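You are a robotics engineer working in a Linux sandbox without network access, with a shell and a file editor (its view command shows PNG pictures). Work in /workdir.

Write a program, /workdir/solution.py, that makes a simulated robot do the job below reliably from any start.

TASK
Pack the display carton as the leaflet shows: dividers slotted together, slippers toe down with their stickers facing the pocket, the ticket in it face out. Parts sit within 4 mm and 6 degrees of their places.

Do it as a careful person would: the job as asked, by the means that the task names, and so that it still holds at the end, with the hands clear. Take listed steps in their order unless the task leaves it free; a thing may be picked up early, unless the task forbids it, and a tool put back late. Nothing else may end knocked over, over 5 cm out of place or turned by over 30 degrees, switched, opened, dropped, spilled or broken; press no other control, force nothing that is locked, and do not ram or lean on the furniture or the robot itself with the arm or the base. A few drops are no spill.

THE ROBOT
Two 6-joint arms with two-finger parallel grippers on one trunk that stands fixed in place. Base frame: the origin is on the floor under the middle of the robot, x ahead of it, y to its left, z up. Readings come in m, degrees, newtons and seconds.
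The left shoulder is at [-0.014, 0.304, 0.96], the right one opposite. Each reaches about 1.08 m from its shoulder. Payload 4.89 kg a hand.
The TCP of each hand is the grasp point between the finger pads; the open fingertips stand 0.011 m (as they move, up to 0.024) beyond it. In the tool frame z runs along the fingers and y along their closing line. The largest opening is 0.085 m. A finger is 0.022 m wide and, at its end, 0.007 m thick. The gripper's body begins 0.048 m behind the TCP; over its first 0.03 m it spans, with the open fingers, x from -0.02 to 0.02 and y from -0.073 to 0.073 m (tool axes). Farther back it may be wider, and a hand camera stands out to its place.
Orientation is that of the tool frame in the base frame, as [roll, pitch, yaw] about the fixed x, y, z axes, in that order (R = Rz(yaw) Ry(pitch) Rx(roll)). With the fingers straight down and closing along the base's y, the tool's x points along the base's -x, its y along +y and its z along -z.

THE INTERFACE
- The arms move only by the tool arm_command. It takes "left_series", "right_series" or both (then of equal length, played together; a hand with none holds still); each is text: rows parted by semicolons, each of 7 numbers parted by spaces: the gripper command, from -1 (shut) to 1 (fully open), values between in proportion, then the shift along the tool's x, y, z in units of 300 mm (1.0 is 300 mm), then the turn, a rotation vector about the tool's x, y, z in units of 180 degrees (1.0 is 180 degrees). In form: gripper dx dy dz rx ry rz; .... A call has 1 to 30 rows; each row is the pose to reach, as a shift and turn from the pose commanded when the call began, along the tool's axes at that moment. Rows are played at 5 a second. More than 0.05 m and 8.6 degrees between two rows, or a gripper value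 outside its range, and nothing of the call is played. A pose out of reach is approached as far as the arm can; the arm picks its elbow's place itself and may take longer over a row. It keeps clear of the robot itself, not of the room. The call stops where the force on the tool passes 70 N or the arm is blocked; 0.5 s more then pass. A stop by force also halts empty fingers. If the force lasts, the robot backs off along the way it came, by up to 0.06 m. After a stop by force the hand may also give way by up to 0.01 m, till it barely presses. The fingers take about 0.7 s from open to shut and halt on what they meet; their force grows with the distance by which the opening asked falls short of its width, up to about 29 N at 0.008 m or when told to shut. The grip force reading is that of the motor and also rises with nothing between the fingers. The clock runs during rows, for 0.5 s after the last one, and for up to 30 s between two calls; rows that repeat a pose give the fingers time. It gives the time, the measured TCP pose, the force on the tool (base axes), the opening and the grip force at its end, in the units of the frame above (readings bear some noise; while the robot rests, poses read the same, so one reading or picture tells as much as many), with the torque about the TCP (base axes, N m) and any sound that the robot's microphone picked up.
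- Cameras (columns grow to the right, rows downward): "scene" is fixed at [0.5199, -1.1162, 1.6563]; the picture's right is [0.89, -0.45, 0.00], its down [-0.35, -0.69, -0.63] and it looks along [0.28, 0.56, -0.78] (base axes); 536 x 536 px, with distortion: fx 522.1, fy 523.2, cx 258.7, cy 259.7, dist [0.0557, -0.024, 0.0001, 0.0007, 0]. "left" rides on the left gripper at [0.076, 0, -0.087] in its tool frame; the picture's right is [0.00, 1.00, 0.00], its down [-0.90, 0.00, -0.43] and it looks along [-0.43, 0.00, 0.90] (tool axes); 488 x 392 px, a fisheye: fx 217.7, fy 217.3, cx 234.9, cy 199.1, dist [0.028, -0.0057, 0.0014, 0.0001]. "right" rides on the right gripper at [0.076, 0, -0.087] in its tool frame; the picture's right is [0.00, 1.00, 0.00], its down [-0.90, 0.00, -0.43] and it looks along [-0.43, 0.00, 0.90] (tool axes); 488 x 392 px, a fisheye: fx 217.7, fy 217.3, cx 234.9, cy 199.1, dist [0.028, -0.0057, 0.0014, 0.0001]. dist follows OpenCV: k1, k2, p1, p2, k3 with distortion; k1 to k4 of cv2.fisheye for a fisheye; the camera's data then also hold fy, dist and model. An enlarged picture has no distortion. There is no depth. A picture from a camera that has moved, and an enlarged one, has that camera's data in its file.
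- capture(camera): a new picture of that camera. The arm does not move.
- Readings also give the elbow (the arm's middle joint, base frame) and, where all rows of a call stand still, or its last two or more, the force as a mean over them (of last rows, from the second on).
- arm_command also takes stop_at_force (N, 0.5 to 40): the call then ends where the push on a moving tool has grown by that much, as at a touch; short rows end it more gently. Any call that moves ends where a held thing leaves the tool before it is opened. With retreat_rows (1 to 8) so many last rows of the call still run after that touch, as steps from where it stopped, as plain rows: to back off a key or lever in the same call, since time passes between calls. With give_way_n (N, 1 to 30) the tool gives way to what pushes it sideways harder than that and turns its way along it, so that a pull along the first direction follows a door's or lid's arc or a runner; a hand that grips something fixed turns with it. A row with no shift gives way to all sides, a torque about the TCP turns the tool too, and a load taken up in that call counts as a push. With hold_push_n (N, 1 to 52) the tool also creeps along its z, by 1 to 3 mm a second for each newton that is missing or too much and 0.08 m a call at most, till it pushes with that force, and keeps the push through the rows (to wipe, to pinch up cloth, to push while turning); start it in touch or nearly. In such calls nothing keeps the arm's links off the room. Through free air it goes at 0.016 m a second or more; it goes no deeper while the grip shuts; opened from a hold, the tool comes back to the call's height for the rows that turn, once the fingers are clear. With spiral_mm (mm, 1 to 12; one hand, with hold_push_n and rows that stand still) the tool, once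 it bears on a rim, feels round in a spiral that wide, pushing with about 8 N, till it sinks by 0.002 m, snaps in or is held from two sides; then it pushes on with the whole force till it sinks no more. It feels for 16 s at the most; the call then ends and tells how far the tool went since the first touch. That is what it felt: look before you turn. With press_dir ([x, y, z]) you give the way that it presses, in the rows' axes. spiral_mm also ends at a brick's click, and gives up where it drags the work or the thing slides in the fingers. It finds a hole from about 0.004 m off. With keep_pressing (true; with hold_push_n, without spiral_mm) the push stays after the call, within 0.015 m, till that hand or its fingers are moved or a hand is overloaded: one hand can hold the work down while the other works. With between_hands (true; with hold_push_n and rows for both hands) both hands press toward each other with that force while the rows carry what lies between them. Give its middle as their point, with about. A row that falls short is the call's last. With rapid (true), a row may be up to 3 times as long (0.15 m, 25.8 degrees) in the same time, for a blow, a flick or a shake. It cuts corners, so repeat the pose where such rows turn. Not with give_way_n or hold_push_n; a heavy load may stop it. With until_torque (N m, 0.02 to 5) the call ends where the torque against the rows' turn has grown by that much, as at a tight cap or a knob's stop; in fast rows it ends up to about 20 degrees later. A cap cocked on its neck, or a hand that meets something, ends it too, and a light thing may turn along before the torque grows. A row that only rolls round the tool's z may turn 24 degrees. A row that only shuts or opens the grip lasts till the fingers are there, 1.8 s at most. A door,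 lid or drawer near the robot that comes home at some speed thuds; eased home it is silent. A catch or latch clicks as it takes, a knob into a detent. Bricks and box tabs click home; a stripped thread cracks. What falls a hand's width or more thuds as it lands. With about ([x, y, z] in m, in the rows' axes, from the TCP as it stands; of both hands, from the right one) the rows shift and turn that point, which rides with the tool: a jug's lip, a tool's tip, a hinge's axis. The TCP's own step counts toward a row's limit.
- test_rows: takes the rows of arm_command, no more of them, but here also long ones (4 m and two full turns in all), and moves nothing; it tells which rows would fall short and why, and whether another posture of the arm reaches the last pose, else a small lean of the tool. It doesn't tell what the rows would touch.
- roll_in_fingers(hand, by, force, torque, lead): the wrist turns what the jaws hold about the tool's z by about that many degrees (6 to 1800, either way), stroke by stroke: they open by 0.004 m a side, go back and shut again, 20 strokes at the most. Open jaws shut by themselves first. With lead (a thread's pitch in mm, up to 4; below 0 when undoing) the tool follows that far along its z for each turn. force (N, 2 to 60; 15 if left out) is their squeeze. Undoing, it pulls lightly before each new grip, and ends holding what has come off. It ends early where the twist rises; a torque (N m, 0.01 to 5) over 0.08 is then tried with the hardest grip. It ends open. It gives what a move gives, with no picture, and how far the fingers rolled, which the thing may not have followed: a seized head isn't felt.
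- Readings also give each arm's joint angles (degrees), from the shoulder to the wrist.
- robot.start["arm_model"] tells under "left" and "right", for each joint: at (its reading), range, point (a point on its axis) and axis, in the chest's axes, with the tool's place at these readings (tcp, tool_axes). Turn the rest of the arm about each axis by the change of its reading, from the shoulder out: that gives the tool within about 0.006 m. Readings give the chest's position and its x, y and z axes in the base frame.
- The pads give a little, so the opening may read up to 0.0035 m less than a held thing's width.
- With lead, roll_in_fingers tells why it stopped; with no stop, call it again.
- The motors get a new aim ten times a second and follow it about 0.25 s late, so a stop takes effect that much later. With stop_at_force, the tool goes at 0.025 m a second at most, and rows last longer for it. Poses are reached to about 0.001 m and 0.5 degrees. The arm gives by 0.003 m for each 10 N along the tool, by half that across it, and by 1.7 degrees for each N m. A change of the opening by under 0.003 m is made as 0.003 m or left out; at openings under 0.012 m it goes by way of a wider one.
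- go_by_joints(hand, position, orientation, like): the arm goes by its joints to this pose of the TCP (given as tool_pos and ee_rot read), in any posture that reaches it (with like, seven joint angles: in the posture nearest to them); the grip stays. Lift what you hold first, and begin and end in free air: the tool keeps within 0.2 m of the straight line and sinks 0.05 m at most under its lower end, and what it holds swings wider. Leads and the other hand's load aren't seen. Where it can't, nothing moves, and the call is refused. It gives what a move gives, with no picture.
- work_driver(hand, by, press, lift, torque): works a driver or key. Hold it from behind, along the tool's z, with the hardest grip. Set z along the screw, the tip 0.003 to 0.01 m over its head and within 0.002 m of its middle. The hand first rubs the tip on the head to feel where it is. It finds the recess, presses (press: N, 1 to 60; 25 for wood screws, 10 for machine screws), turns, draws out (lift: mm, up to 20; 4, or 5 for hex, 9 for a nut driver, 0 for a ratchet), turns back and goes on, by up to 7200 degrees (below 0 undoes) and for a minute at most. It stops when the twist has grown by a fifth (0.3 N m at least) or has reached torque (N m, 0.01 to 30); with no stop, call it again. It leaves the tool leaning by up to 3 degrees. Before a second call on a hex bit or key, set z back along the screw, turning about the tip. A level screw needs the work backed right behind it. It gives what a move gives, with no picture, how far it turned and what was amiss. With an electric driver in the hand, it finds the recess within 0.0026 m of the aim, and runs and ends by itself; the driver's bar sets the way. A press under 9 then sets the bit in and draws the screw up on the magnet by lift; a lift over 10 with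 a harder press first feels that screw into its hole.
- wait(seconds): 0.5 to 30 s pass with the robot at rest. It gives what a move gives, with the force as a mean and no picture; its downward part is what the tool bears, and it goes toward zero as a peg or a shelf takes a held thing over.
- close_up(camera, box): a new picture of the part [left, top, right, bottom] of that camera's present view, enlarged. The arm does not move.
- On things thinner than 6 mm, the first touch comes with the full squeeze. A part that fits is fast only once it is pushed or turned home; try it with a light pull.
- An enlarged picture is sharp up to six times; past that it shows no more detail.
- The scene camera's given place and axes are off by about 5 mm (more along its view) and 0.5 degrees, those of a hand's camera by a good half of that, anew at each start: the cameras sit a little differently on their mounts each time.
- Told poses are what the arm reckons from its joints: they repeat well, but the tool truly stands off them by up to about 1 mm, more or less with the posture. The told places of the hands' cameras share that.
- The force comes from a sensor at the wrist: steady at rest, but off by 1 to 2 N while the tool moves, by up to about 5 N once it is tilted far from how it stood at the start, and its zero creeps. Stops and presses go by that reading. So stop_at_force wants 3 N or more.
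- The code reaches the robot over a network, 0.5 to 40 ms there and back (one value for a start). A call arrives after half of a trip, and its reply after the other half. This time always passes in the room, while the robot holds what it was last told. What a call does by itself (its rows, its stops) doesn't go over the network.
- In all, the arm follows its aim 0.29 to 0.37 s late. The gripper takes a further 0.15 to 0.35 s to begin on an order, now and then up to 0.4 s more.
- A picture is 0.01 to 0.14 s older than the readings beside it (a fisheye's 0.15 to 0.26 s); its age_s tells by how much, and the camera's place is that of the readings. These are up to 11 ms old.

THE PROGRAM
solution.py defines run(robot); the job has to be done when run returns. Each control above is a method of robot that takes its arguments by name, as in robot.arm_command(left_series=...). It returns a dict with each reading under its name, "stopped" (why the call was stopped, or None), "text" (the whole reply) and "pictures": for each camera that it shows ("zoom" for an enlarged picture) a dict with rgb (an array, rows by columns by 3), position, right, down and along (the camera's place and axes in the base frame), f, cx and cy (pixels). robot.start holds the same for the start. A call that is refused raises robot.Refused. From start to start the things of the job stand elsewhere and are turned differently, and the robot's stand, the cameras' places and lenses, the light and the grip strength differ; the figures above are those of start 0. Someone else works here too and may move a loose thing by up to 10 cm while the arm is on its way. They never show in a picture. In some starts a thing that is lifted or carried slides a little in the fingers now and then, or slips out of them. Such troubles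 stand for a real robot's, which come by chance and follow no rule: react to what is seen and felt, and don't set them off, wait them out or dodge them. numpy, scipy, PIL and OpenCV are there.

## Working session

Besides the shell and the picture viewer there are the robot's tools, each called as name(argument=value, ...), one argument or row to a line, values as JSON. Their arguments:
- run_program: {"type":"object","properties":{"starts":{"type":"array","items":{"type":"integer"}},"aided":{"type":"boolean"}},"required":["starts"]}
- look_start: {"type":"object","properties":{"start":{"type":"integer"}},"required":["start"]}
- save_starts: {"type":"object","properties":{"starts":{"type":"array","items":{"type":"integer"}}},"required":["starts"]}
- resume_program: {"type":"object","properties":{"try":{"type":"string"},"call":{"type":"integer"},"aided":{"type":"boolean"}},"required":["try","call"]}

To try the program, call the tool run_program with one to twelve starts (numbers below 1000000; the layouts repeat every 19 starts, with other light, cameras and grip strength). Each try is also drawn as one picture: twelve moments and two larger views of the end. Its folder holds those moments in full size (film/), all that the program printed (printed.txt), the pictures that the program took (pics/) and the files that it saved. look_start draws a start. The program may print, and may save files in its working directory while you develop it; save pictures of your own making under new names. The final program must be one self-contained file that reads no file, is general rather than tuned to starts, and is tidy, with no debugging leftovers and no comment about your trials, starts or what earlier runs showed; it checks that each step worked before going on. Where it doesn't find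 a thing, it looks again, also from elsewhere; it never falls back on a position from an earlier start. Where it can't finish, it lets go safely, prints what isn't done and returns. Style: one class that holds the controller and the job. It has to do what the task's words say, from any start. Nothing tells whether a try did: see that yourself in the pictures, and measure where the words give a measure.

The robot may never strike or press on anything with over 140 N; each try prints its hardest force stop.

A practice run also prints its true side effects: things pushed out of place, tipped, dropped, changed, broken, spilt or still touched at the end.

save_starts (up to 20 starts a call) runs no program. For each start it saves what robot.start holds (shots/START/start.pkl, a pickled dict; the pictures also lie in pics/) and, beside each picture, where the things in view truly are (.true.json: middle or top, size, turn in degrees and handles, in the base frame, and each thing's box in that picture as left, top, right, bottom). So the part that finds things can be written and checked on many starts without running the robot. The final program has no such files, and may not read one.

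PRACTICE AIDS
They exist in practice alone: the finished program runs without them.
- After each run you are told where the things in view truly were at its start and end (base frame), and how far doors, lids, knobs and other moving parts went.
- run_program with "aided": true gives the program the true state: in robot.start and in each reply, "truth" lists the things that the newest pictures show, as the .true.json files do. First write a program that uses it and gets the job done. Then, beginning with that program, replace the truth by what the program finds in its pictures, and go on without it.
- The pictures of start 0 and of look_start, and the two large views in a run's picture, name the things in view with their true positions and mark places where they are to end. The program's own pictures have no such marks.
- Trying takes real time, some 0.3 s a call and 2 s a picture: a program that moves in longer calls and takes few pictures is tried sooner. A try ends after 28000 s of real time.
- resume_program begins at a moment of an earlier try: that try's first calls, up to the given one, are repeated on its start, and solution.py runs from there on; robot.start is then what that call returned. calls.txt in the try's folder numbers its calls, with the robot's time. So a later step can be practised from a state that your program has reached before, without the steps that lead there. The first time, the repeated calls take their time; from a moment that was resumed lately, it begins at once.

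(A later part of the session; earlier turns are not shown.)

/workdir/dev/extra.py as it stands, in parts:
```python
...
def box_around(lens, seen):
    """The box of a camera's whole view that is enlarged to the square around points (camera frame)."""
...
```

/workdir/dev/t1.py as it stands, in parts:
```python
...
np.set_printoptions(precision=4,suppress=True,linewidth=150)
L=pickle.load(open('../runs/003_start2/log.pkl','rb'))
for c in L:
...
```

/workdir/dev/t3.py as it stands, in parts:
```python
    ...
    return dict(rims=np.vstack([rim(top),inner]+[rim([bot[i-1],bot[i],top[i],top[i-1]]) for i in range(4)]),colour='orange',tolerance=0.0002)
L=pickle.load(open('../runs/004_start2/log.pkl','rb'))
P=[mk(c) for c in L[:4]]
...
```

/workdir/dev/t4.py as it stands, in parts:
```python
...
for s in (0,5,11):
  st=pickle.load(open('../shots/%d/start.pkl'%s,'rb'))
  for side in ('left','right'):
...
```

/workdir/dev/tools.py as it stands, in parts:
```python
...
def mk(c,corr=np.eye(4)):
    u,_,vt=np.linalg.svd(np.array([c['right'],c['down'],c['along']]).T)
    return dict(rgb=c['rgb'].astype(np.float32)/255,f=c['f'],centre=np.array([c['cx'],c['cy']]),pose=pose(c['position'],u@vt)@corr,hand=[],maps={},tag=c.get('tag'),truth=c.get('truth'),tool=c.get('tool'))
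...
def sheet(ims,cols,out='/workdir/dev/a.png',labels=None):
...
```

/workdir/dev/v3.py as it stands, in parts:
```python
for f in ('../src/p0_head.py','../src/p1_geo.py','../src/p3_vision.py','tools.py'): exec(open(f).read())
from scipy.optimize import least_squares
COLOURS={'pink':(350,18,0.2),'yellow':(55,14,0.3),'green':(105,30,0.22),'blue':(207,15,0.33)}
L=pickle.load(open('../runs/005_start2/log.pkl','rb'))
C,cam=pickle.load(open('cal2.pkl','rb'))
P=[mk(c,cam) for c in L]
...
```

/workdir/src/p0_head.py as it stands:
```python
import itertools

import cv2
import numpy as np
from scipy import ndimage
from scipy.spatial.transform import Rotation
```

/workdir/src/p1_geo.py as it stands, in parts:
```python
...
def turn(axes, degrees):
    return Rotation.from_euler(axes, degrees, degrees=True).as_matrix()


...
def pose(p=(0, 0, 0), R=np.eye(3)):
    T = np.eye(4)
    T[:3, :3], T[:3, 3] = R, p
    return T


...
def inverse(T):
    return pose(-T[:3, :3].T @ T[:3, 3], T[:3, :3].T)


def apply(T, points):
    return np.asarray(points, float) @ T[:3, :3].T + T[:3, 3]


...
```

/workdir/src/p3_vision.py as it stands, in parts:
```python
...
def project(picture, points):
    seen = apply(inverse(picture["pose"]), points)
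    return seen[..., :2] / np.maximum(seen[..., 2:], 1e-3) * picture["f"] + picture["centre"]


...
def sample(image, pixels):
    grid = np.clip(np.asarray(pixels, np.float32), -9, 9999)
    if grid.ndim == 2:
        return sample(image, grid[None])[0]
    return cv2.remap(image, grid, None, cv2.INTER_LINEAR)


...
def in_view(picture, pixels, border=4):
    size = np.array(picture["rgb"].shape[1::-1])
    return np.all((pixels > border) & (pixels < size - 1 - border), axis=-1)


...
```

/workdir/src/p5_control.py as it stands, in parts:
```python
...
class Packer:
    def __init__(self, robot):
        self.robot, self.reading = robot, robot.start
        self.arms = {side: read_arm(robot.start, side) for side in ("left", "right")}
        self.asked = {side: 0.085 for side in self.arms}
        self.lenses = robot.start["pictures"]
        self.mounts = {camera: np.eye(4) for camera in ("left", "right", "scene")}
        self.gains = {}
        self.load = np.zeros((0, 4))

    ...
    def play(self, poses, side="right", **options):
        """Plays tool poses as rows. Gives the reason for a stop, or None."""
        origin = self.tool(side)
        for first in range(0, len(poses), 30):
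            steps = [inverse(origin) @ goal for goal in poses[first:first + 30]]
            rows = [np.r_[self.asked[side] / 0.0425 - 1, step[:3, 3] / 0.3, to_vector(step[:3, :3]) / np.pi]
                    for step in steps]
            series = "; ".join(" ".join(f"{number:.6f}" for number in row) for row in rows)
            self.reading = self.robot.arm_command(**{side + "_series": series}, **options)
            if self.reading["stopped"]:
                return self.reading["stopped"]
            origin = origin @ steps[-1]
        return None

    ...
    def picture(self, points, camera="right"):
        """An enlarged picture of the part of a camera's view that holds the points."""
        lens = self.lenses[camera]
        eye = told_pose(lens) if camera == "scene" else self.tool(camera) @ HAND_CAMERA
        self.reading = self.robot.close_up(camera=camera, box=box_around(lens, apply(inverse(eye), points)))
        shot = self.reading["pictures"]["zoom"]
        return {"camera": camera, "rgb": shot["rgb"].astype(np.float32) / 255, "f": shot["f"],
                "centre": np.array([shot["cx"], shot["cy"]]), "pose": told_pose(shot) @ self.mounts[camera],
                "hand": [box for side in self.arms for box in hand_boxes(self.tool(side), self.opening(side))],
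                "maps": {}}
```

run_program(
  starts=[4,5,8,11,13,14,17,19],
  aided=true,
)

```text
start 4: the program crashed; ended at 3 s after 2 calls; force stops 0; side effects: none; picture: runs/011_start4/film.png
truly, at the start (base frame, m): display carton middle [0.885, -0.406, 0.782], turned -70.0 degrees; long divider middle [0.738, -0.42, 0.786], turned -90.0 degrees; size ticket middle [0.648, -0.497, 0.789], turned -90.0 degrees; short divider middle [0.693, -0.343, 0.786], turned -90.0 degrees; short divider middle [0.693, -0.497, 0.786], turned -90.0 degrees; short divider middle [0.648, -0.343, 0.786], turned -90.0 degrees; left yellow toddler slipper middle [0.898, -0.059, 0.766], turned -104.0 degrees; right yellow toddler slipper middle [0.715, -0.665, 0.766], turned -97.0 degrees; left pink toddler slipper middle [0.712, -0.781, 0.766], turned -98.0 degrees; right pink toddler slipper middle [0.903, -0.181, 0.766], turned -102.0 degrees; left blue toddler slipper middle [0.908, -0.623, 0.766], turned -94.0 degrees; right blue toddler slipper middle [0.707, -0.196, 0.766], turned -87.0 degrees; left green toddler slipper middle [0.725, -0.064, 0.766], turned 88.0 degrees; right green toddler slipper middle [0.928, -0.758, 0.766], turned 86.0 degrees; hinge pin middle [0.679, 0.16, 0.757], turned -90.0 degrees; cartridge fuse middle [0.675, 0.234, 0.759], turned -90.0 degrees
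truly, at the end (base frame, m): display carton middle [0.885, -0.406, 0.782], turned -70.0 degrees; long divider middle [0.738, -0.42, 0.786], turned -90.0 degrees; size ticket middle [0.648, -0.497, 0.789], turned -90.0 degrees; short divider middle [0.693, -0.343, 0.786], turned -90.0 degrees; short divider middle [0.693, -0.497, 0.786], turned -90.0 degrees; short divider middle [0.648, -0.343, 0.786], turned -90.0 degrees; left yellow toddler slipper middle [0.898, -0.059, 0.766], turned -104.0 degrees; right yellow toddler slipper middle [0.715, -0.665, 0.766], turned -97.0 degrees; left pink toddler slipper middle [0.712, -0.781, 0.766], turned -98.0 degrees; right pink toddler slipper middle [0.903, -0.181, 0.766], turned -102.0 degrees; left blue toddler slipper middle [0.908, -0.623, 0.766], turned -94.0 degrees; right blue toddler slipper middle [0.707, -0.196, 0.766], turned -87.0 degrees; left green toddler slipper middle [0.725, -0.064, 0.766], turned 88.0 degrees; right green toddler slipper middle [0.928, -0.758, 0.766], turned 86.0 degrees; cartridge fuse middle [0.675, 0.234, 0.759], turned -90.0 degrees
Traceback (most recent call last):
  File "solution.py", line 310, in run
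    d.picture(corners((0.6,-0.9,0.74),(1.15,0.1,0.9)),'scene','all')
    ~~~~~~~~~^^^^^^^^^^^^^^^^^^^^^^^^^^^^^^^^^^^^^^^^^^^^^^^^^^^^^^^
  File "solution.py", line 303, in picture
    p=super().picture(points,camera); c=dict(s.reading['pictures']['zoom']); c.update(cam=camera,tag=tag,tool=s.tool(),opening=s.opening(),truth=s.reading.get('truth')); s.log.append(c); return p
  File "solution.py", line 297, in picture
    "hand": [box for side in self.arms for box in hand_boxes(self.tool(side), self.opening(side))],
                                                             ~~~~~~~~~^^^^^^
  File "solution.py", line 250, in tool
    return pose(self.reading[side + "_tool_pos"], turn("xyz", self.reading[side + "_ee_rot"]))
                ~~~~~~~~~~~~^^^^^^^^^^^^^^^^^^^^
KeyError: 'left_tool_pos'

start 5: the program crashed; ended at 4 s after 2 calls; force stops 0; side effects: none; picture: runs/011_start5/film.png
truly, at the start (base frame, m): display carton middle [0.897, -0.443, 0.782], turned 88.0 degrees; long divider middle [0.738, -0.47, 0.786], turned -90.0 degrees; size ticket middle [0.648, -0.547, 0.789], turned -90.0 degrees; short divider middle [0.693, -0.393, 0.786], turned -90.0 degrees; short divider middle [0.693, -0.547, 0.786], turned -90.0 degrees; short divider middle [0.648, -0.393, 0.786], turned -90.0 degrees; left yellow toddler slipper middle [0.987, -0.103, 0.766], turned 94.0 degrees; right yellow toddler slipper middle [0.711, -0.703, 0.766], turned -80.0 degrees; left pink toddler slipper middle [0.679, -0.852, 0.766], turned -70.0 degrees; right pink toddler slipper middle [0.889, -0.224, 0.766], turned -88.0 degrees; left blue toddler slipper middle [0.894, -0.677, 0.766], turned -94.0 degrees; right blue toddler slipper middle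 [0.692, -0.254, 0.766], turned -99.0 degrees; left green toddler slipper middle [0.676, -0.11, 0.766], turned 28.0 degrees; right green toddler slipper middle [0.99, -0.807, 0.766], turned 82.0 degrees; hinge pin middle [0.679, 0.11, 0.757], turned -90.0 degrees; cartridge fuse middle [0.675, 0.184, 0.759], turned -90.0 degrees
truly, at the end (base frame, m): display carton middle [0.897, -0.443, 0.782], turned 88.0 degrees; long divider middle [0.738, -0.47, 0.786], turned -90.0 degrees; size ticket middle [0.648, -0.547, 0.789], turned -90.0 degrees; short divider middle [0.693, -0.393, 0.786], turned -90.0 degrees; short divider middle [0.693, -0.547, 0.786], turned -90.0 degrees; short divider middle [0.648, -0.393, 0.786], turned -90.0 degrees; left yellow toddler slipper middle [0.987, -0.103, 0.766], turned 94.0 degrees; right yellow toddler slipper middle [0.711, -0.703, 0.766], turned -80.0 degrees; left pink toddler slipper middle [0.679, -0.852, 0.766], turned -70.0 degrees; right pink toddler slipper middle [0.889, -0.224, 0.766], turned -88.0 degrees; left blue toddler slipper middle [0.894, -0.677, 0.766], turned -94.0 degrees; right blue toddler slipper middle [0.692, -0.254, 0.766], turned -99.0 degrees; left green toddler slipper middle [0.676, -0.11, 0.766], turned 28.0 degrees; right green toddler slipper middle [0.99, -0.807, 0.766], turned 82.0 degrees; insulating bar middle [0.74, 0.44, 0.765], turned -90.0 degrees
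Traceback (most recent call last):
  File "solution.py", line 310, in run
    d.picture(corners((0.6,-0.9,0.74),(1.15,0.1,0.9)),'scene','all')
    ~~~~~~~~~^^^^^^^^^^^^^^^^^^^^^^^^^^^^^^^^^^^^^^^^^^^^^^^^^^^^^^^
  File "solution.py", line 303, in picture
    p=super().picture(points,camera); c=dict(s.reading['pictures']['zoom']); c.update(cam=camera,tag=tag,tool=s.tool(),opening=s.opening(),truth=s.reading.get('truth')); s.log.append(c); return p
  File "solution.py", line 297, in picture
    "hand": [box for side in self.arms for box in hand_boxes(self.tool(side), self.opening(side))],
                                                             ~~~~~~~~~^^^^^^
  File "solution.py", line 250, in tool
    return pose(self.reading[side + "_tool_pos"], turn("xyz", self.reading[side + "_ee_rot"]))
                ~~~~~~~~~~~~^^^^^^^^^^^^^^^^^^^^
KeyError: 'left_tool_pos'

start 8: the program crashed; ended at 4 s after 2 calls; force stops 0; side effects: none; picture: runs/011_start8/film.png
truly, at the start (base frame, m): display carton middle [0.935, -0.472, 0.782], turned -93.0 degrees; long divider middle [0.788, -0.47, 0.786], turned -90.0 degrees; size ticket middle [0.698, -0.547, 0.789], turned -90.0 degrees; short divider middle [0.743, -0.393, 0.786], turned -90.0 degrees; short divider middle [0.743, -0.547, 0.786], turned -90.0 degrees; short divider middle [0.698, -0.393, 0.786], turned -90.0 degrees; left yellow toddler slipper middle [0.988, -0.096, 0.766], turned 179.0 degrees; right yellow toddler slipper middle [0.709, -0.728, 0.766], turned 7.0 degrees; left pink toddler slipper middle [0.772, -0.872, 0.766], turned -79.0 degrees; right pink toddler slipper middle [0.941, -0.238, 0.766], turned -101.0 degrees; left blue toddler slipper middle [0.945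, -0.73, 0.766], turned -109.0 degrees; right blue toddler slipper middle [0.745, -0.244, 0.766], turned -102.0 degrees; left green toddler slipper middle [0.751, -0.084, 0.766], turned -6.0 degrees; right green toddler slipper middle [0.807, -0.713, 0.766], turned -3.0 degrees; hinge pin middle [0.729, 0.11, 0.757], turned -90.0 degrees; cartridge fuse middle [0.725, 0.184, 0.759], turned -90.0 degrees
truly, at the end (base frame, m): display carton middle [0.935, -0.472, 0.782], turned -93.0 degrees; long divider middle [0.788, -0.47, 0.786], turned -90.0 degrees; size ticket middle [0.698, -0.547, 0.789], turned -90.0 degrees; short divider middle [0.743, -0.393, 0.786], turned -90.0 degrees; short divider middle [0.743, -0.547, 0.786], turned -90.0 degrees; short divider middle [0.698, -0.393, 0.786], turned -90.0 degrees; left yellow toddler slipper middle [0.988, -0.096, 0.766], turned 179.0 degrees; right yellow toddler slipper middle [0.709, -0.728, 0.766], turned 7.0 degrees; left pink toddler slipper middle [0.772, -0.872, 0.766], turned -79.0 degrees; right pink toddler slipper middle [0.941, -0.238, 0.766], turned -101.0 degrees; left blue toddler slipper middle [0.945, -0.73, 0.766], turned -109.0 degrees; right blue toddler slipper middle [0.745, -0.244, 0.766], turned -102.0 degrees; left green toddler slipper middle [0.751, -0.084, 0.766], turned -6.0 degrees; right green toddler slipper middle [0.807, -0.713, 0.766], turned -3.0 degrees
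Traceback (most recent call last):
  File "solution.py", line 310, in run
    d.picture(corners((0.6,-0.9,0.74),(1.15,0.1,0.9)),'scene','all')
    ~~~~~~~~~^^^^^^^^^^^^^^^^^^^^^^^^^^^^^^^^^^^^^^^^^^^^^^^^^^^^^^^
  File "solution.py", line 303, in picture
    p=super().picture(points,camera); c=dict(s.reading['pictures']['zoom']); c.update(cam=camera,tag=tag,tool=s.tool(),opening=s.opening(),truth=s.reading.get('truth')); s.log.append(c); return p
  File "solution.py", line 297, in picture
    "hand": [box for side in self.arms for box in hand_boxes(self.tool(side), self.opening(side))],
                                                             ~~~~~~~~~^^^^^^
  File "solution.py", line 250, in tool
    return pose(self.reading[side + "_tool_pos"], turn("xyz", self.reading[side + "_ee_rot"]))
                ~~~~~~~~~~~~^^^^^^^^^^^^^^^^^^^^
KeyError: 'left_tool_pos'

start 11: the program crashed; ended at 3 s after 2 calls; force stops 0; side effects: none; picture: runs/011_start11/film.png
truly, at the start (base frame, m): display carton middle [0.949, -0.376, 0.782], turned -94.0 degrees; long divider middle [0.788, -0.42, 0.786], turned -90.0 degrees; size ticket middle [0.698, -0.497, 0.789], turned -90.0 degrees; short divider middle [0.743, -0.343, 0.786], turned -90.0 degrees; short divider middle [0.743, -0.497, 0.786], turned -90.0 degrees; short divider middle [0.698, -0.343, 0.786], turned -90.0 degrees; left yellow toddler slipper middle [0.965, -0.006, 0.766], turned 38.0 degrees; right yellow toddler slipper middle [0.77, -0.648, 0.766], turned -98.0 degrees; left pink toddler slipper middle [0.749, -0.79, 0.766], turned -111.0 degrees; right pink toddler slipper middle [0.933, -0.148, 0.766], turned 76.0 degrees; left blue toddler slipper middle [0.949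, -0.602, 0.766], turned -111.0 degrees; right blue toddler slipper middle [0.741, -0.147, 0.766], turned -88.0 degrees; left green toddler slipper middle [0.785, 0.002, 0.766], turned 48.0 degrees; right green toddler slipper middle [0.896, -0.79, 0.766], turned -4.0 degrees; hinge pin middle [0.729, 0.16, 0.757], turned -90.0 degrees; cartridge fuse middle [0.725, 0.234, 0.759], turned -90.0 degrees
truly, at the end (base frame, m): display carton middle [0.949, -0.376, 0.782], turned -94.0 degrees; long divider middle [0.788, -0.42, 0.786], turned -90.0 degrees; size ticket middle [0.698, -0.497, 0.789], turned -90.0 degrees; short divider middle [0.743, -0.343, 0.786], turned -90.0 degrees; short divider middle [0.743, -0.497, 0.786], turned -90.0 degrees; short divider middle [0.698, -0.343, 0.786], turned -90.0 degrees; left yellow toddler slipper middle [0.965, -0.006, 0.766], turned 38.0 degrees; right yellow toddler slipper middle [0.77, -0.648, 0.766], turned -98.0 degrees; left pink toddler slipper middle [0.749, -0.79, 0.766], turned -111.0 degrees; right pink toddler slipper middle [0.933, -0.148, 0.766], turned 76.0 degrees; left blue toddler slipper middle [0.949, -0.602, 0.766], turned -111.0 degrees; right blue toddler slipper middle [0.741, -0.147, 0.766], turned -88.0 degrees; left green toddler slipper middle [0.785, 0.002, 0.766], turned 48.0 degrees; right green toddler slipper middle [0.896, -0.79, 0.766], turned -4.0 degrees
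Traceback (most recent call last):
  File "solution.py", line 310, in run
    d.picture(corners((0.6,-0.9,0.74),(1.15,0.1,0.9)),'scene','all')
    ~~~~~~~~~^^^^^^^^^^^^^^^^^^^^^^^^^^^^^^^^^^^^^^^^^^^^^^^^^^^^^^^
  File "solution.py", line 303, in picture
    p=super().picture(points,camera); c=dict(s.reading['pictures']['zoom']); c.update(cam=camera,tag=tag,tool=s.tool(),opening=s.opening(),truth=s.reading.get('truth')); s.log.append(c); return p
  File "solution.py", line 297, in picture
    "hand": [box for side in self.arms for box in hand_boxes(self.tool(side), self.opening(side))],
                                                             ~~~~~~~~~^^^^^^
  File "solution.py", line 250, in tool
    return pose(self.reading[side + "_tool_pos"], turn("xyz", self.reading[side + "_ee_rot"]))
                ~~~~~~~~~~~~^^^^^^^^^^^^^^^^^^^^
KeyError: 'left_tool_pos'

start 13: the program crashed; ended at 4 s after 2 calls; force stops 0; side effects: none; picture: runs/011_start13/film.png
truly, at the start (base frame, m): display carton middle [0.878, -0.404, 0.782], turned -103.0 degrees; long divider middle [0.738, -0.42, 0.786], turned -90.0 degrees; size ticket middle [0.648, -0.497, 0.789], turned -90.0 degrees; short divider middle [0.693, -0.343, 0.786], turned -90.0 degrees; short divider middle [0.693, -0.497, 0.786], turned -90.0 degrees; short divider middle [0.648, -0.343, 0.786], turned -90.0 degrees; left yellow toddler slipper middle [1.053, -0.093, 0.766], turned 102.0 degrees; right yellow toddler slipper middle [0.697, -0.628, 0.766], turned -87.0 degrees; left pink toddler slipper middle [0.69, -0.738, 0.766], turned -84.0 degrees; right pink toddler slipper middle [0.901, -0.191, 0.766], turned -91.0 degrees; left blue toddler slipper middle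 [0.886, -0.628, 0.766], turned -99.0 degrees; right blue toddler slipper middle [0.726, -0.187, 0.766], turned -86.0 degrees; left green toddler slipper middle [0.766, -0.101, 0.766], turned 92.0 degrees; right green toddler slipper middle [0.92, -0.762, 0.766], turned -68.0 degrees; hinge pin middle [0.679, 0.16, 0.757], turned -90.0 degrees; cartridge fuse middle [0.675, 0.234, 0.759], turned -90.0 degrees
truly, at the end (base frame, m): display carton middle [0.878, -0.404, 0.782], turned -103.0 degrees; long divider middle [0.738, -0.42, 0.786], turned -90.0 degrees; size ticket middle [0.648, -0.497, 0.789], turned -90.0 degrees; short divider middle [0.693, -0.343, 0.786], turned -90.0 degrees; short divider middle [0.693, -0.497, 0.786], turned -90.0 degrees; short divider middle [0.648, -0.343, 0.786], turned -90.0 degrees; left yellow toddler slipper middle [1.053, -0.093, 0.766], turned 102.0 degrees; right yellow toddler slipper middle [0.697, -0.628, 0.766], turned -87.0 degrees; left pink toddler slipper middle [0.69, -0.738, 0.766], turned -84.0 degrees; right pink toddler slipper middle [0.901, -0.191, 0.766], turned -91.0 degrees; left blue toddler slipper middle [0.886, -0.628, 0.766], turned -99.0 degrees; right blue toddler slipper middle [0.726, -0.187, 0.766], turned -86.0 degrees; left green toddler slipper middle [0.766, -0.101, 0.766], turned 92.0 degrees; right green toddler slipper middle [0.92, -0.762, 0.766], turned -68.0 degrees; cartridge fuse middle [0.675, 0.234, 0.759], turned -90.0 degrees
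Traceback (most recent call last):
  File "solution.py", line 310, in run
    d.picture(corners((0.6,-0.9,0.74),(1.15,0.1,0.9)),'scene','all')
    ~~~~~~~~~^^^^^^^^^^^^^^^^^^^^^^^^^^^^^^^^^^^^^^^^^^^^^^^^^^^^^^^
  File "solution.py", line 303, in picture
    p=super().picture(points,camera); c=dict(s.reading['pictures']['zoom']); c.update(cam=camera,tag=tag,tool=s.tool(),opening=s.opening(),truth=s.reading.get('truth')); s.log.append(c); return p
  File "solution.py", line 297, in picture
    "hand": [box for side in self.arms for box in hand_boxes(self.tool(side), self.opening(side))],
                                                             ~~~~~~~~~^^^^^^
  File "solution.py", line 250, in tool
    return pose(self.reading[side + "_tool_pos"], turn("xyz", self.reading[side + "_ee_rot"]))
                ~~~~~~~~~~~~^^^^^^^^^^^^^^^^^^^^
KeyError: 'left_tool_pos'

start 14: the program crashed; ended at 4 s after 2 calls; force stops 0; side effects: none; picture: runs/011_start14/film.png
truly, at the start (base frame, m): display carton middle [0.883, -0.429, 0.782], turned -83.0 degrees; long divider middle [0.738, -0.42, 0.786], turned -90.0 degrees; size ticket middle [0.648, -0.497, 0.789], turned -90.0 degrees; short divider middle [0.693, -0.343, 0.786], turned -90.0 degrees; short divider middle [0.693, -0.497, 0.786], turned -90.0 degrees; short divider middle [0.648, -0.343, 0.786], turned -90.0 degrees; left yellow toddler slipper middle [0.859, -0.022, 0.766], turned 12.0 degrees; right yellow toddler slipper middle [0.645, -0.654, 0.766], turned -115.0 degrees; left pink toddler slipper middle [0.703, -0.788, 0.766], turned 68.0 degrees; right pink toddler slipper middle [0.883, -0.214, 0.766], turned -86.0 degrees; left blue toddler slipper middle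 [0.854, -0.644, 0.766], turned -93.0 degrees; right blue toddler slipper middle [0.697, -0.201, 0.766], turned -90.0 degrees; left green toddler slipper middle [0.681, -0.051, 0.766], turned -175.0 degrees; right green toddler slipper middle [0.935, -0.769, 0.766], turned -117.0 degrees; hinge pin middle [0.679, 0.16, 0.757], turned -90.0 degrees; cartridge fuse middle [0.675, 0.234, 0.759], turned -90.0 degrees
truly, at the end (base frame, m): display carton middle [0.883, -0.429, 0.782], turned -83.0 degrees; long divider middle [0.738, -0.42, 0.786], turned -90.0 degrees; size ticket middle [0.648, -0.497, 0.789], turned -90.0 degrees; short divider middle [0.693, -0.343, 0.786], turned -90.0 degrees; short divider middle [0.693, -0.497, 0.786], turned -90.0 degrees; short divider middle [0.648, -0.343, 0.786], turned -90.0 degrees; left yellow toddler slipper middle [0.859, -0.022, 0.766], turned 12.0 degrees; right yellow toddler slipper middle [0.645, -0.654, 0.766], turned -115.0 degrees; left pink toddler slipper middle [0.703, -0.788, 0.766], turned 68.0 degrees; right pink toddler slipper middle [0.883, -0.214, 0.766], turned -86.0 degrees; left blue toddler slipper middle [0.854, -0.644, 0.766], turned -93.0 degrees; right blue toddler slipper middle [0.697, -0.201, 0.766], turned -90.0 degrees; left green toddler slipper middle [0.681, -0.051, 0.766], turned -175.0 degrees; right green toddler slipper middle [0.935, -0.769, 0.766], turned -117.0 degrees; cartridge fuse middle [0.675, 0.234, 0.759], turned -90.0 degrees
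Traceback (most recent call last):
  File "solution.py", line 310, in run
    d.picture(corners((0.6,-0.9,0.74),(1.15,0.1,0.9)),'scene','all')
    ~~~~~~~~~^^^^^^^^^^^^^^^^^^^^^^^^^^^^^^^^^^^^^^^^^^^^^^^^^^^^^^^
  File "solution.py", line 303, in picture
    p=super().picture(points,camera); c=dict(s.reading['pictures']['zoom']); c.update(cam=camera,tag=tag,tool=s.tool(),opening=s.opening(),truth=s.reading.get('truth')); s.log.append(c); return p
  File "solution.py", line 297, in picture
    "hand": [box for side in self.arms for box in hand_boxes(self.tool(side), self.opening(side))],
                                                             ~~~~~~~~~^^^^^^
  File "solution.py", line 250, in tool
    return pose(self.reading[side + "_tool_pos"], turn("xyz", self.reading[side + "_ee_rot"]))
                ~~~~~~~~~~~~^^^^^^^^^^^^^^^^^^^^
KeyError: 'left_tool_pos'

start 17: the program crashed; ended at 4 s after 2 calls; force stops 0; side effects: none; picture: runs/011_start17/film.png
truly, at the start (base frame, m): display carton middle [0.863, -0.386, 0.782], turned -98.0 degrees; long divider middle [0.738, -0.37, 0.786], turned -90.0 degrees; size ticket middle [0.648, -0.447, 0.789], turned -90.0 degrees; short divider middle [0.693, -0.293, 0.786], turned -90.0 degrees; short divider middle [0.693, -0.447, 0.786], turned -90.0 degrees; short divider middle [0.648, -0.293, 0.786], turned -90.0 degrees; left yellow toddler slipper middle [1.005, -0.02, 0.766], turned 132.0 degrees; right yellow toddler slipper middle [0.712, -0.61, 0.766], turned -100.0 degrees; left pink toddler slipper middle [0.724, -0.747, 0.766], turned -48.0 degrees; right pink toddler slipper middle [0.901, -0.154, 0.766], turned -91.0 degrees; left blue toddler slipper middle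 [0.904, -0.598, 0.766], turned -91.0 degrees; right blue toddler slipper middle [0.693, -0.166, 0.766], turned -97.0 degrees; left green toddler slipper middle [0.745, 0.035, 0.766], turned 158.0 degrees; right green toddler slipper middle [0.982, -0.72, 0.766], turned -50.0 degrees; hinge pin middle [0.679, 0.21, 0.757], turned -90.0 degrees; timer knob middle [0.77, 0.17, 0.749], turned -90.0 degrees
truly, at the end (base frame, m): display carton middle [0.863, -0.386, 0.782], turned -98.0 degrees; long divider middle [0.738, -0.37, 0.786], turned -90.0 degrees; size ticket middle [0.648, -0.447, 0.789], turned -90.0 degrees; short divider middle [0.693, -0.293, 0.786], turned -90.0 degrees; short divider middle [0.693, -0.447, 0.786], turned -90.0 degrees; short divider middle [0.648, -0.293, 0.786], turned -90.0 degrees; left yellow toddler slipper middle [1.005, -0.02, 0.766], turned 132.0 degrees; right yellow toddler slipper middle [0.712, -0.61, 0.766], turned -100.0 degrees; left pink toddler slipper middle [0.724, -0.747, 0.766], turned -48.0 degrees; right pink toddler slipper middle [0.901, -0.154, 0.766], turned -91.0 degrees; left blue toddler slipper middle [0.904, -0.598, 0.766], turned -91.0 degrees; right blue toddler slipper middle [0.693, -0.166, 0.766], turned -97.0 degrees; left green toddler slipper middle [0.745, 0.035, 0.766], turned 158.0 degrees; right green toddler slipper middle [0.982, -0.72, 0.766], turned -50.0 degrees; cartridge fuse middle [0.675, 0.284, 0.759], turned -90.0 degrees; hinge pin middle [0.679, 0.21, 0.757], turned -90.0 degrees
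Traceback (most recent call last):
  File "solution.py", line 310, in run
    d.picture(corners((0.6,-0.9,0.74),(1.15,0.1,0.9)),'scene','all')
    ~~~~~~~~~^^^^^^^^^^^^^^^^^^^^^^^^^^^^^^^^^^^^^^^^^^^^^^^^^^^^^^^
  File "solution.py", line 303, in picture
    p=super().picture(points,camera); c=dict(s.reading['pictures']['zoom']); c.update(cam=camera,tag=tag,tool=s.tool(),opening=s.opening(),truth=s.reading.get('truth')); s.log.append(c); return p
  File "solution.py", line 297, in picture
    "hand": [box for side in self.arms for box in hand_boxes(self.tool(side), self.opening(side))],
                                                             ~~~~~~~~~^^^^^^
  File "solution.py", line 250, in tool
    return pose(self.reading[side + "_tool_pos"], turn("xyz", self.reading[side + "_ee_rot"]))
                ~~~~~~~~~~~~^^^^^^^^^^^^^^^^^^^^
KeyError: 'left_tool_pos'

start 19: the program crashed; ended at 4 s after 2 calls; force stops 0; side effects: none; picture: runs/011_start19/film.png
truly, at the start (base frame, m): display carton middle [0.912, -0.486, 0.782], turned -76.0 degrees; long divider middle [0.738, -0.47, 0.786], turned -90.0 degrees; size ticket middle [0.648, -0.547, 0.789], turned -90.0 degrees; short divider middle [0.693, -0.393, 0.786], turned -90.0 degrees; short divider middle [0.693, -0.547, 0.786], turned -90.0 degrees; short divider middle [0.648, -0.393, 0.786], turned -90.0 degrees; left yellow toddler slipper middle [0.995, -0.104, 0.766], turned 106.0 degrees; right yellow toddler slipper middle [0.711, -0.688, 0.766], turned -86.0 degrees; left pink toddler slipper middle [0.696, -0.821, 0.766], turned -77.0 degrees; right pink toddler slipper middle [0.9, -0.258, 0.766], turned 71.0 degrees; left blue toddler slipper middle [0.899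, -0.699, 0.766], turned -93.0 degrees; right blue toddler slipper middle [0.724, -0.268, 0.766], turned -91.0 degrees; left green toddler slipper middle [0.724, -0.132, 0.766], turned 70.0 degrees; right green toddler slipper middle [0.911, -0.831, 0.766], turned -58.0 degrees; hinge pin middle [0.679, 0.11, 0.757], turned -90.0 degrees; cartridge fuse middle [0.675, 0.184, 0.759], turned -90.0 degrees
truly, at the end (base frame, m): display carton middle [0.912, -0.486, 0.782], turned -76.0 degrees; long divider middle [0.738, -0.47, 0.786], turned -90.0 degrees; size ticket middle [0.648, -0.547, 0.789], turned -90.0 degrees; short divider middle [0.693, -0.393, 0.786], turned -90.0 degrees; short divider middle [0.693, -0.547, 0.786], turned -90.0 degrees; short divider middle [0.648, -0.393, 0.786], turned -90.0 degrees; left yellow toddler slipper middle [0.995, -0.104, 0.766], turned 106.0 degrees; right yellow toddler slipper middle [0.711, -0.688, 0.766], turned -86.0 degrees; left pink toddler slipper middle [0.696, -0.821, 0.766], turned -77.0 degrees; right pink toddler slipper middle [0.9, -0.258, 0.766], turned 71.0 degrees; left blue toddler slipper middle [0.899, -0.699, 0.766], turned -93.0 degrees; right blue toddler slipper middle [0.724, -0.268, 0.766], turned -91.0 degrees; left green toddler slipper middle [0.724, -0.132, 0.766], turned 70.0 degrees; right green toddler slipper middle [0.911, -0.831, 0.766], turned -58.0 degrees; insulating bar middle [0.74, 0.44, 0.765], turned -90.0 degrees
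Traceback (most recent call last):
  File "solution.py", line 310, in run
    d.picture(corners((0.6,-0.9,0.74),(1.15,0.1,0.9)),'scene','all')
    ~~~~~~~~~^^^^^^^^^^^^^^^^^^^^^^^^^^^^^^^^^^^^^^^^^^^^^^^^^^^^^^^
  File "solution.py", line 303, in picture
    p=super().picture(points,camera); c=dict(s.reading['pictures']['zoom']); c.update(cam=camera,tag=tag,tool=s.tool(),opening=s.opening(),truth=s.reading.get('truth')); s.log.append(c); return p
  File "solution.py", line 297, in picture
    "hand": [box for side in self.arms for box in hand_boxes(self.tool(side), self.opening(side))],
                                                             ~~~~~~~~~^^^^^^
  File "solution.py", line 250, in tool
    return pose(self.reading[side + "_tool_pos"], turn("xyz", self.reading[side + "_ee_rot"]))
                ~~~~~~~~~~~~^^^^^^^^^^^^^^^^^^^^
KeyError: 'left_tool_pos'
```

```bash
cd /workdir && python3 - <<'E'
s=open('src/p5_control.py').read()
s=s.replace('''        self.reading = self.robot.close_up(camera=camera, box=box_around(lens, apply(inverse(eye), points)))
        shot = self.reading["pictures"]["zoom"]''','''        self.reading.update(self.robot.close_up(camera=camera, box=box_around(lens, apply(inverse(eye), points))))
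        shot = self.reading["pictures"]["zoom"]''')
s=s.replace('''self.reading = self.robot.arm_command(**{side + "_series": series}, **options)''','''self.reading.update(self.robot.arm_command(**{side + "_series": series}, **options))''')
s=s.replace("robot, robot.start\n","robot, dict(robot.start)\n")
open('src/p5_control.py','w').write(s)
E
cat src/p0_head.py src/p1_geo.py src/p4_arm.py dev/extra.py src/p5_control.py dev/e6.py > solution.py
```

```text
(no output)
```

run_program(
  starts=[5],
  aided=true,
)

```text
start 5: the program ran to its end; ended at 31 s after 19 calls; force stops 0; side effects: none; picture: runs/012_start5/film.png
truly, at the start (base frame, m): display carton middle [0.897, -0.443, 0.782], turned 88.0 degrees; long divider middle [0.738, -0.47, 0.786], turned -90.0 degrees; size ticket middle [0.648, -0.547, 0.789], turned -90.0 degrees; short divider middle [0.693, -0.393, 0.786], turned -90.0 degrees; short divider middle [0.693, -0.547, 0.786], turned -90.0 degrees; short divider middle [0.648, -0.393, 0.786], turned -90.0 degrees; left yellow toddler slipper middle [0.987, -0.103, 0.766], turned 94.0 degrees; right yellow toddler slipper middle [0.711, -0.703, 0.766], turned -80.0 degrees; left pink toddler slipper middle [0.679, -0.852, 0.766], turned -70.0 degrees; right pink toddler slipper middle [0.889, -0.224, 0.766], turned -88.0 degrees; left blue toddler slipper middle [0.894, -0.677, 0.766], turned -94.0 degrees; right blue toddler slipper middle [0.692, -0.254, 0.766], turned -99.0 degrees; left green toddler slipper middle [0.676, -0.11, 0.766], turned 28.0 degrees; right green toddler slipper middle [0.99, -0.807, 0.766], turned 82.0 degrees; hinge pin middle [0.679, 0.11, 0.757], turned -90.0 degrees; cartridge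 fuse middle [0.675, 0.184, 0.759], turned -90.0 degrees
truly, at the end (base frame, m): display carton middle [0.897, -0.443, 0.782], turned 88.0 degrees; long divider middle [0.738, -0.47, 0.786], turned -90.0 degrees; size ticket middle [0.648, -0.547, 0.789], turned -90.0 degrees; short divider middle [0.693, -0.393, 0.786], turned -90.0 degrees; short divider middle [0.693, -0.547, 0.786], turned -90.0 degrees; short divider middle [0.648, -0.393, 0.786], turned -90.0 degrees; left yellow toddler slipper middle [0.987, -0.103, 0.766], turned 94.0 degrees; right yellow toddler slipper middle [0.711, -0.703, 0.766], turned -80.0 degrees; left pink toddler slipper middle [0.679, -0.852, 0.766], turned -70.0 degrees; right pink toddler slipper middle [0.889, -0.224, 0.766], turned -88.0 degrees; left blue toddler slipper middle [0.894, -0.677, 0.766], turned -94.0 degrees; right blue toddler slipper middle [0.692, -0.254, 0.766], turned -99.0 degrees; left green toddler slipper middle [0.676, -0.11, 0.766], turned 28.0 degrees; right green toddler slipper middle [0.99, -0.807, 0.766], turned 82.0 degrees; leaflet middle [1.108, -0.489, 0.873], turned -89.0 degrees; insulating bar middle [0.74, 0.44, 0.765], turned -90.0 degrees
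```

```bash
cd /workdir/dev && cat > v1.py <<'E'
for f in ('../src/p0_head.py','../src/p1_geo.py','tools.py'): exec(open(f).read())
L=pickle.load(open('../runs/%s/log.pkl'%sys.argv[1],'rb'))
print([(round(c['f']),round(c['cx']),round(c['cy'])) for c in L])
sheet([cv2.resize(c['rgb'],(300,300),interpolation=cv2.INTER_AREA) for c in L],5,labels=['%d %s'%(i,c['tag']) for i,c in enumerate(L)])
E
python3 v1.py 012_start5
```

```text
[(540, 247, 252), (1588, 139, 340), (338, 246, 418), (336, 244, 420), (338, 246, 418), (328, 224, 418), (220, 244, 352), (331, 270, 420), (242, 245, 350), (318, 248, 407)]
```

View /workdir/dev/a.png

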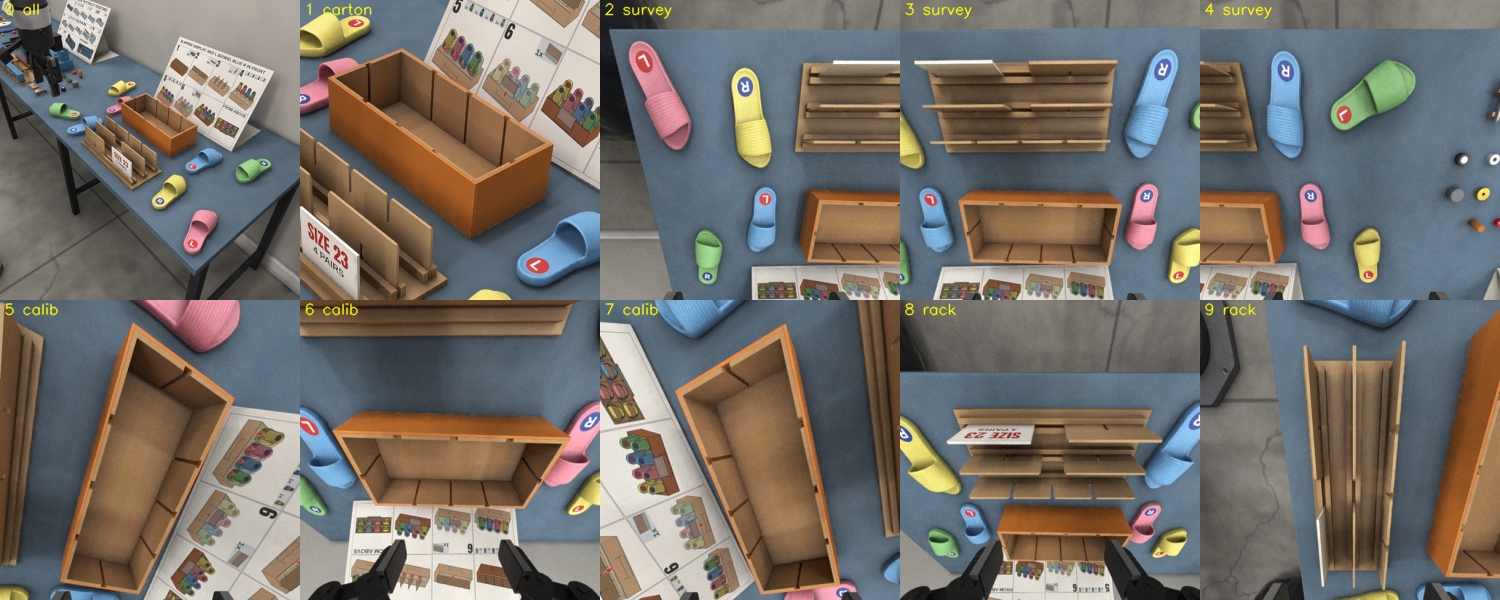

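```bash
cd /workdir/dev && cat > v2.py <<'E'
for f in ('../src/p0_head.py','../src/p1_geo.py','../src/p3_vision.py','tools.py'): exec(open(f).read())
L=pickle.load(open('../runs/004_start2/log.pkl','rb'))
C,cam=pickle.load(open('cal2.pkl','rb'))
P=[mk(c,cam) for c in L]
def ortho(p,S,x0,x1,y0,y1,res):
    xs=np.arange(x0,x1,res); ys=np.arange(y1,y0,-res)
    X,Y=np.meshgrid(xs,ys)
    im=(sample(p['rgb'],project(p,apply(S,np.dstack([X,Y,X*0])/1000)))*255).astype(np.uint8)
    for v in range(x0,x1,10):
        for w in range(y0,y1,10): cv2.circle(im,(int((v-x0)/res),int((y1-w)/res)),1,(0,255,255),-1)
        if v%20==0: cv2.putText(im,str(v),(int((v-x0)/res),10),0,0.35,(255,255,0))
    for v in range(y0,y1,10): cv2.putText(im,str(v),(0,int((y1-v)/res)),0,0.35,(255,255,0))
    return im
L3=pickle.load(open('../runs/003_start2/log.pkl','rb'))
R=pose((0.693,-0.42,0.748),turn('z',-90))
sheet([ortho(P[5],C@pose((0,-0.0715,0),turn('x',90)),-70,70,0,90,0.25),ortho(P[-1],R,-170,170,-90,90,0.6),ortho(P[4],C@pose((0,0,0.04)),-70,70,-90,-40,0.25),ortho(mk(L3[1],cam),R,-170,170,-90,90,0.6)],2)
E
python3 v2.py
```

```text
(no output)
```

View /workdir/dev/a.png

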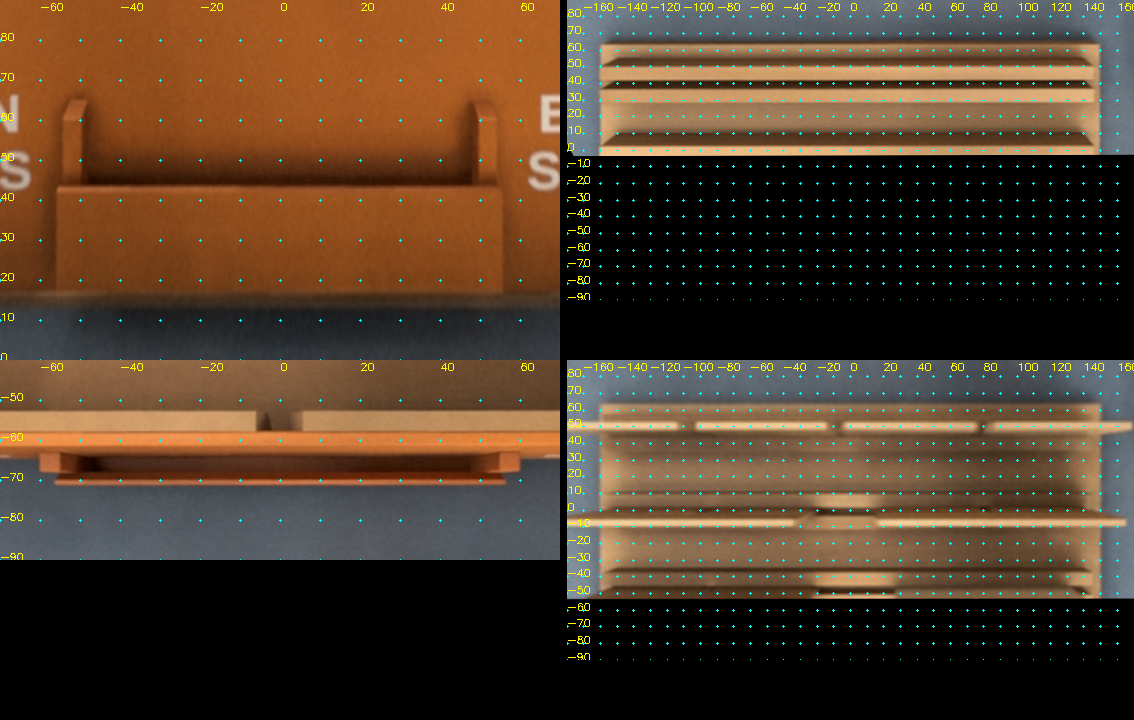

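```bash
cd /workdir/dev && cat > v4.py <<'E'
for f in ('../src/p0_head.py','../src/p1_geo.py','../src/p3_vision.py','tools.py'): exec(open(f).read())
def hsv(c): return cv2.cvtColor(np.float32(c).reshape(1,-1,3),cv2.COLOR_RGB2HSV)[0]
def stats(p,T,tag):
    X,Y=np.meshgrid(np.arange(.66,1.0,.01),np.arange(-.82,0,.01))
    px=project(p,np.c_[X.ravel(),Y.ravel(),X.ravel()*0+.74]); c=sample(p['rgb'],px[in_view(p,px)]); c=c[c[:,2]>c[:,0]*1.05]
    b=np.median(c,0); g=np.array([.38,.45,.51])/b
    o='%s %s '%(tag,hsv(b)[0].round(2))
    for n in ('right yellow','left pink','left blue','right green'):
        t=[t for t in T if t['name'].startswith(n)][0]; S=pose([*t['centre'][:2],0.74],turn('z',t['yaw']))
        q=np.array([(x,y,z) for x in (-.008,0,.008) for y,z in ((.02,.04),(.03,.04),(.01,.04))])
        h=hsv(np.median(sample(p['rgb'],project(p,apply(S,q))),0)*g)[0]; o+=' | %3.0f %.2f %.2f'%tuple(h)
    print(o)
for s in range(19):
    c=pickle.load(open('../shots/%d/start.pkl'%s,'rb'))['pictures']['scene']
    stats(mk(c),json.load(open(glob.glob('../shots/%d/pics/*scene.true.json'%s)[0]))['things'],s)
L=pickle.load(open('../runs/012_start5/log.pkl','rb'))
stats(mk(L[2]),L[0]['truth'],'hand5')
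L=pickle.load(open('../runs/005_start2/log.pkl','rb'))
for i,pts in ((1,[(153,235),(130,215),(250,270)]),(12,[(245,215),(245,330),(245,290),(245,400),(20,300),(100,198),(40,80),(150,120)]),(15,[(235,330),(228,365),(250,20),(250,150),(100,400)]),(6,[(245,100),(245,280),(262,400),(400,200),(30,100)]),(17,[(245,100),(245,280),(262,400),(400,200)])):
    print(i,[hsv(L[i]['rgb'][v-2:v+3,u-2:u+3].mean((0,1))/255)[0].round(2).tolist().__repr__().replace(' ','') if 0 else '%.0f %.2f %.2f'%tuple(hsv(L[i]['rgb'][v-2:v+3,u-2:u+3].mean((0,1))/255)[0]) for u,v in pts])
E
python3 v4.py
```

```text
0 [207.36   0.26   0.48]  |  52 0.52 0.96 | 349 0.37 0.95 | 207 0.45 0.85 | 105 0.38 0.73
1 [202.16   0.25   0.57]  |  52 0.49 0.87 | 347 0.32 0.88 | 207 0.42 0.78 | 103 0.36 0.72
2 [205.97   0.21   0.51]  |  59 0.46 0.94 | 348 0.28 0.94 | 208 0.41 0.89 | 105 0.35 0.78
3 [187.7    0.17   0.6 ]  |  60 0.25 0.76 | 335 0.19 0.76 | 206 0.40 0.82 | 100 0.26 0.76
4 [209.31   0.29   0.57]  |  57 0.39 0.91 |   7 0.05 0.18 | 205 0.39 0.87 | 104 0.31 0.89
5 [208.58   0.26   0.51]  |  52 0.51 0.93 | 350 0.37 0.92 | 206 0.43 0.81 | 103 0.35 0.80
6 [205.13   0.24   0.53]  |  57 0.38 0.89 | 348 0.32 0.88 | 205 0.41 0.86 | 103 0.36 0.76
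7 [205.54   0.26   0.59]  |  59 0.27 0.73 | 348 0.29 0.85 | 209 0.40 0.50 | 104 0.35 0.72
8 [205.95   0.24   0.59]  |  61 0.29 0.85 | 346 0.29 0.83 | 205 0.41 0.85 | 104 0.32 0.72
9 [203.44   0.27   0.53]  |  51 0.51 0.96 | 350 0.38 0.93 | 206 0.45 0.81 | 104 0.33 0.85
10 [200.53   0.25   0.58]  |  54 0.38 0.86 | 348 0.33 0.86 | 208 0.40 0.81 | 104 0.34 0.76
11 [205.89   0.3    0.54]  |  51 0.52 0.93 | 350 0.36 0.93 | 206 0.43 0.82 | 103 0.33 0.88
12 [195.4    0.21   0.41]  |  51 0.50 1.01 | 349 0.35 1.05 | 208 0.42 0.89 | 104 0.37 0.83
13 [203.82   0.23   0.47]  |  55 0.37 0.81 | 346 0.27 0.80 | 207 0.35 0.54 | 102 0.36 0.82
14 [206.94   0.24   0.52]  |  54 0.47 0.92 | 347 0.26 0.95 | 209 0.48 0.36 | 106 0.42 0.35
15 [202.33   0.18   0.42]  |  51 0.51 1.01 | 349 0.32 1.06 | 207 0.40 0.98 | 102 0.37 0.80
16 [207.54   0.24   0.57]  |  59 0.33 0.86 | 343 0.23 0.84 | 206 0.38 0.83 | 104 0.34 0.76
17 [208.4    0.27   0.51]  |  52 0.50 0.95 | 350 0.33 1.02 | 205 0.43 0.84 | 105 0.33 0.85
18 [200.62   0.22   0.58]  |  58 0.34 0.83 |   7 0.04 0.26 | 206 0.41 0.80 | 135 0.25 0.54
hand5 [207.77   0.27   0.48]  |  52 0.47 1.05 | 352 0.37 0.93 | 206 0.43 0.91 | 105 0.35 0.88
1 ['2 0.67 0.95', '352 0.32 1.00', '351 0.25 1.00']
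12 ['206 0.39 0.57', '208 0.44 0.52', '209 0.48 0.39', '10 0.48 0.32', '29 0.13 0.67', '28 0.55 0.75', '29 0.48 0.40', '28 0.64 0.15']
15 ['208 0.44 0.53', '10 0.35 0.65', '208 0.14 0.33', '25 0.80 0.61', '34 0.13 0.62']
6 ['206 0.39 0.79', '206 0.40 0.63', '3 0.61 0.55', '207 0.22 0.47', '26 0.76 0.43']
17 ['52 0.49 0.99', '49 0.53 0.90', '232 0.35 0.45', '206 0.22 0.54']
```

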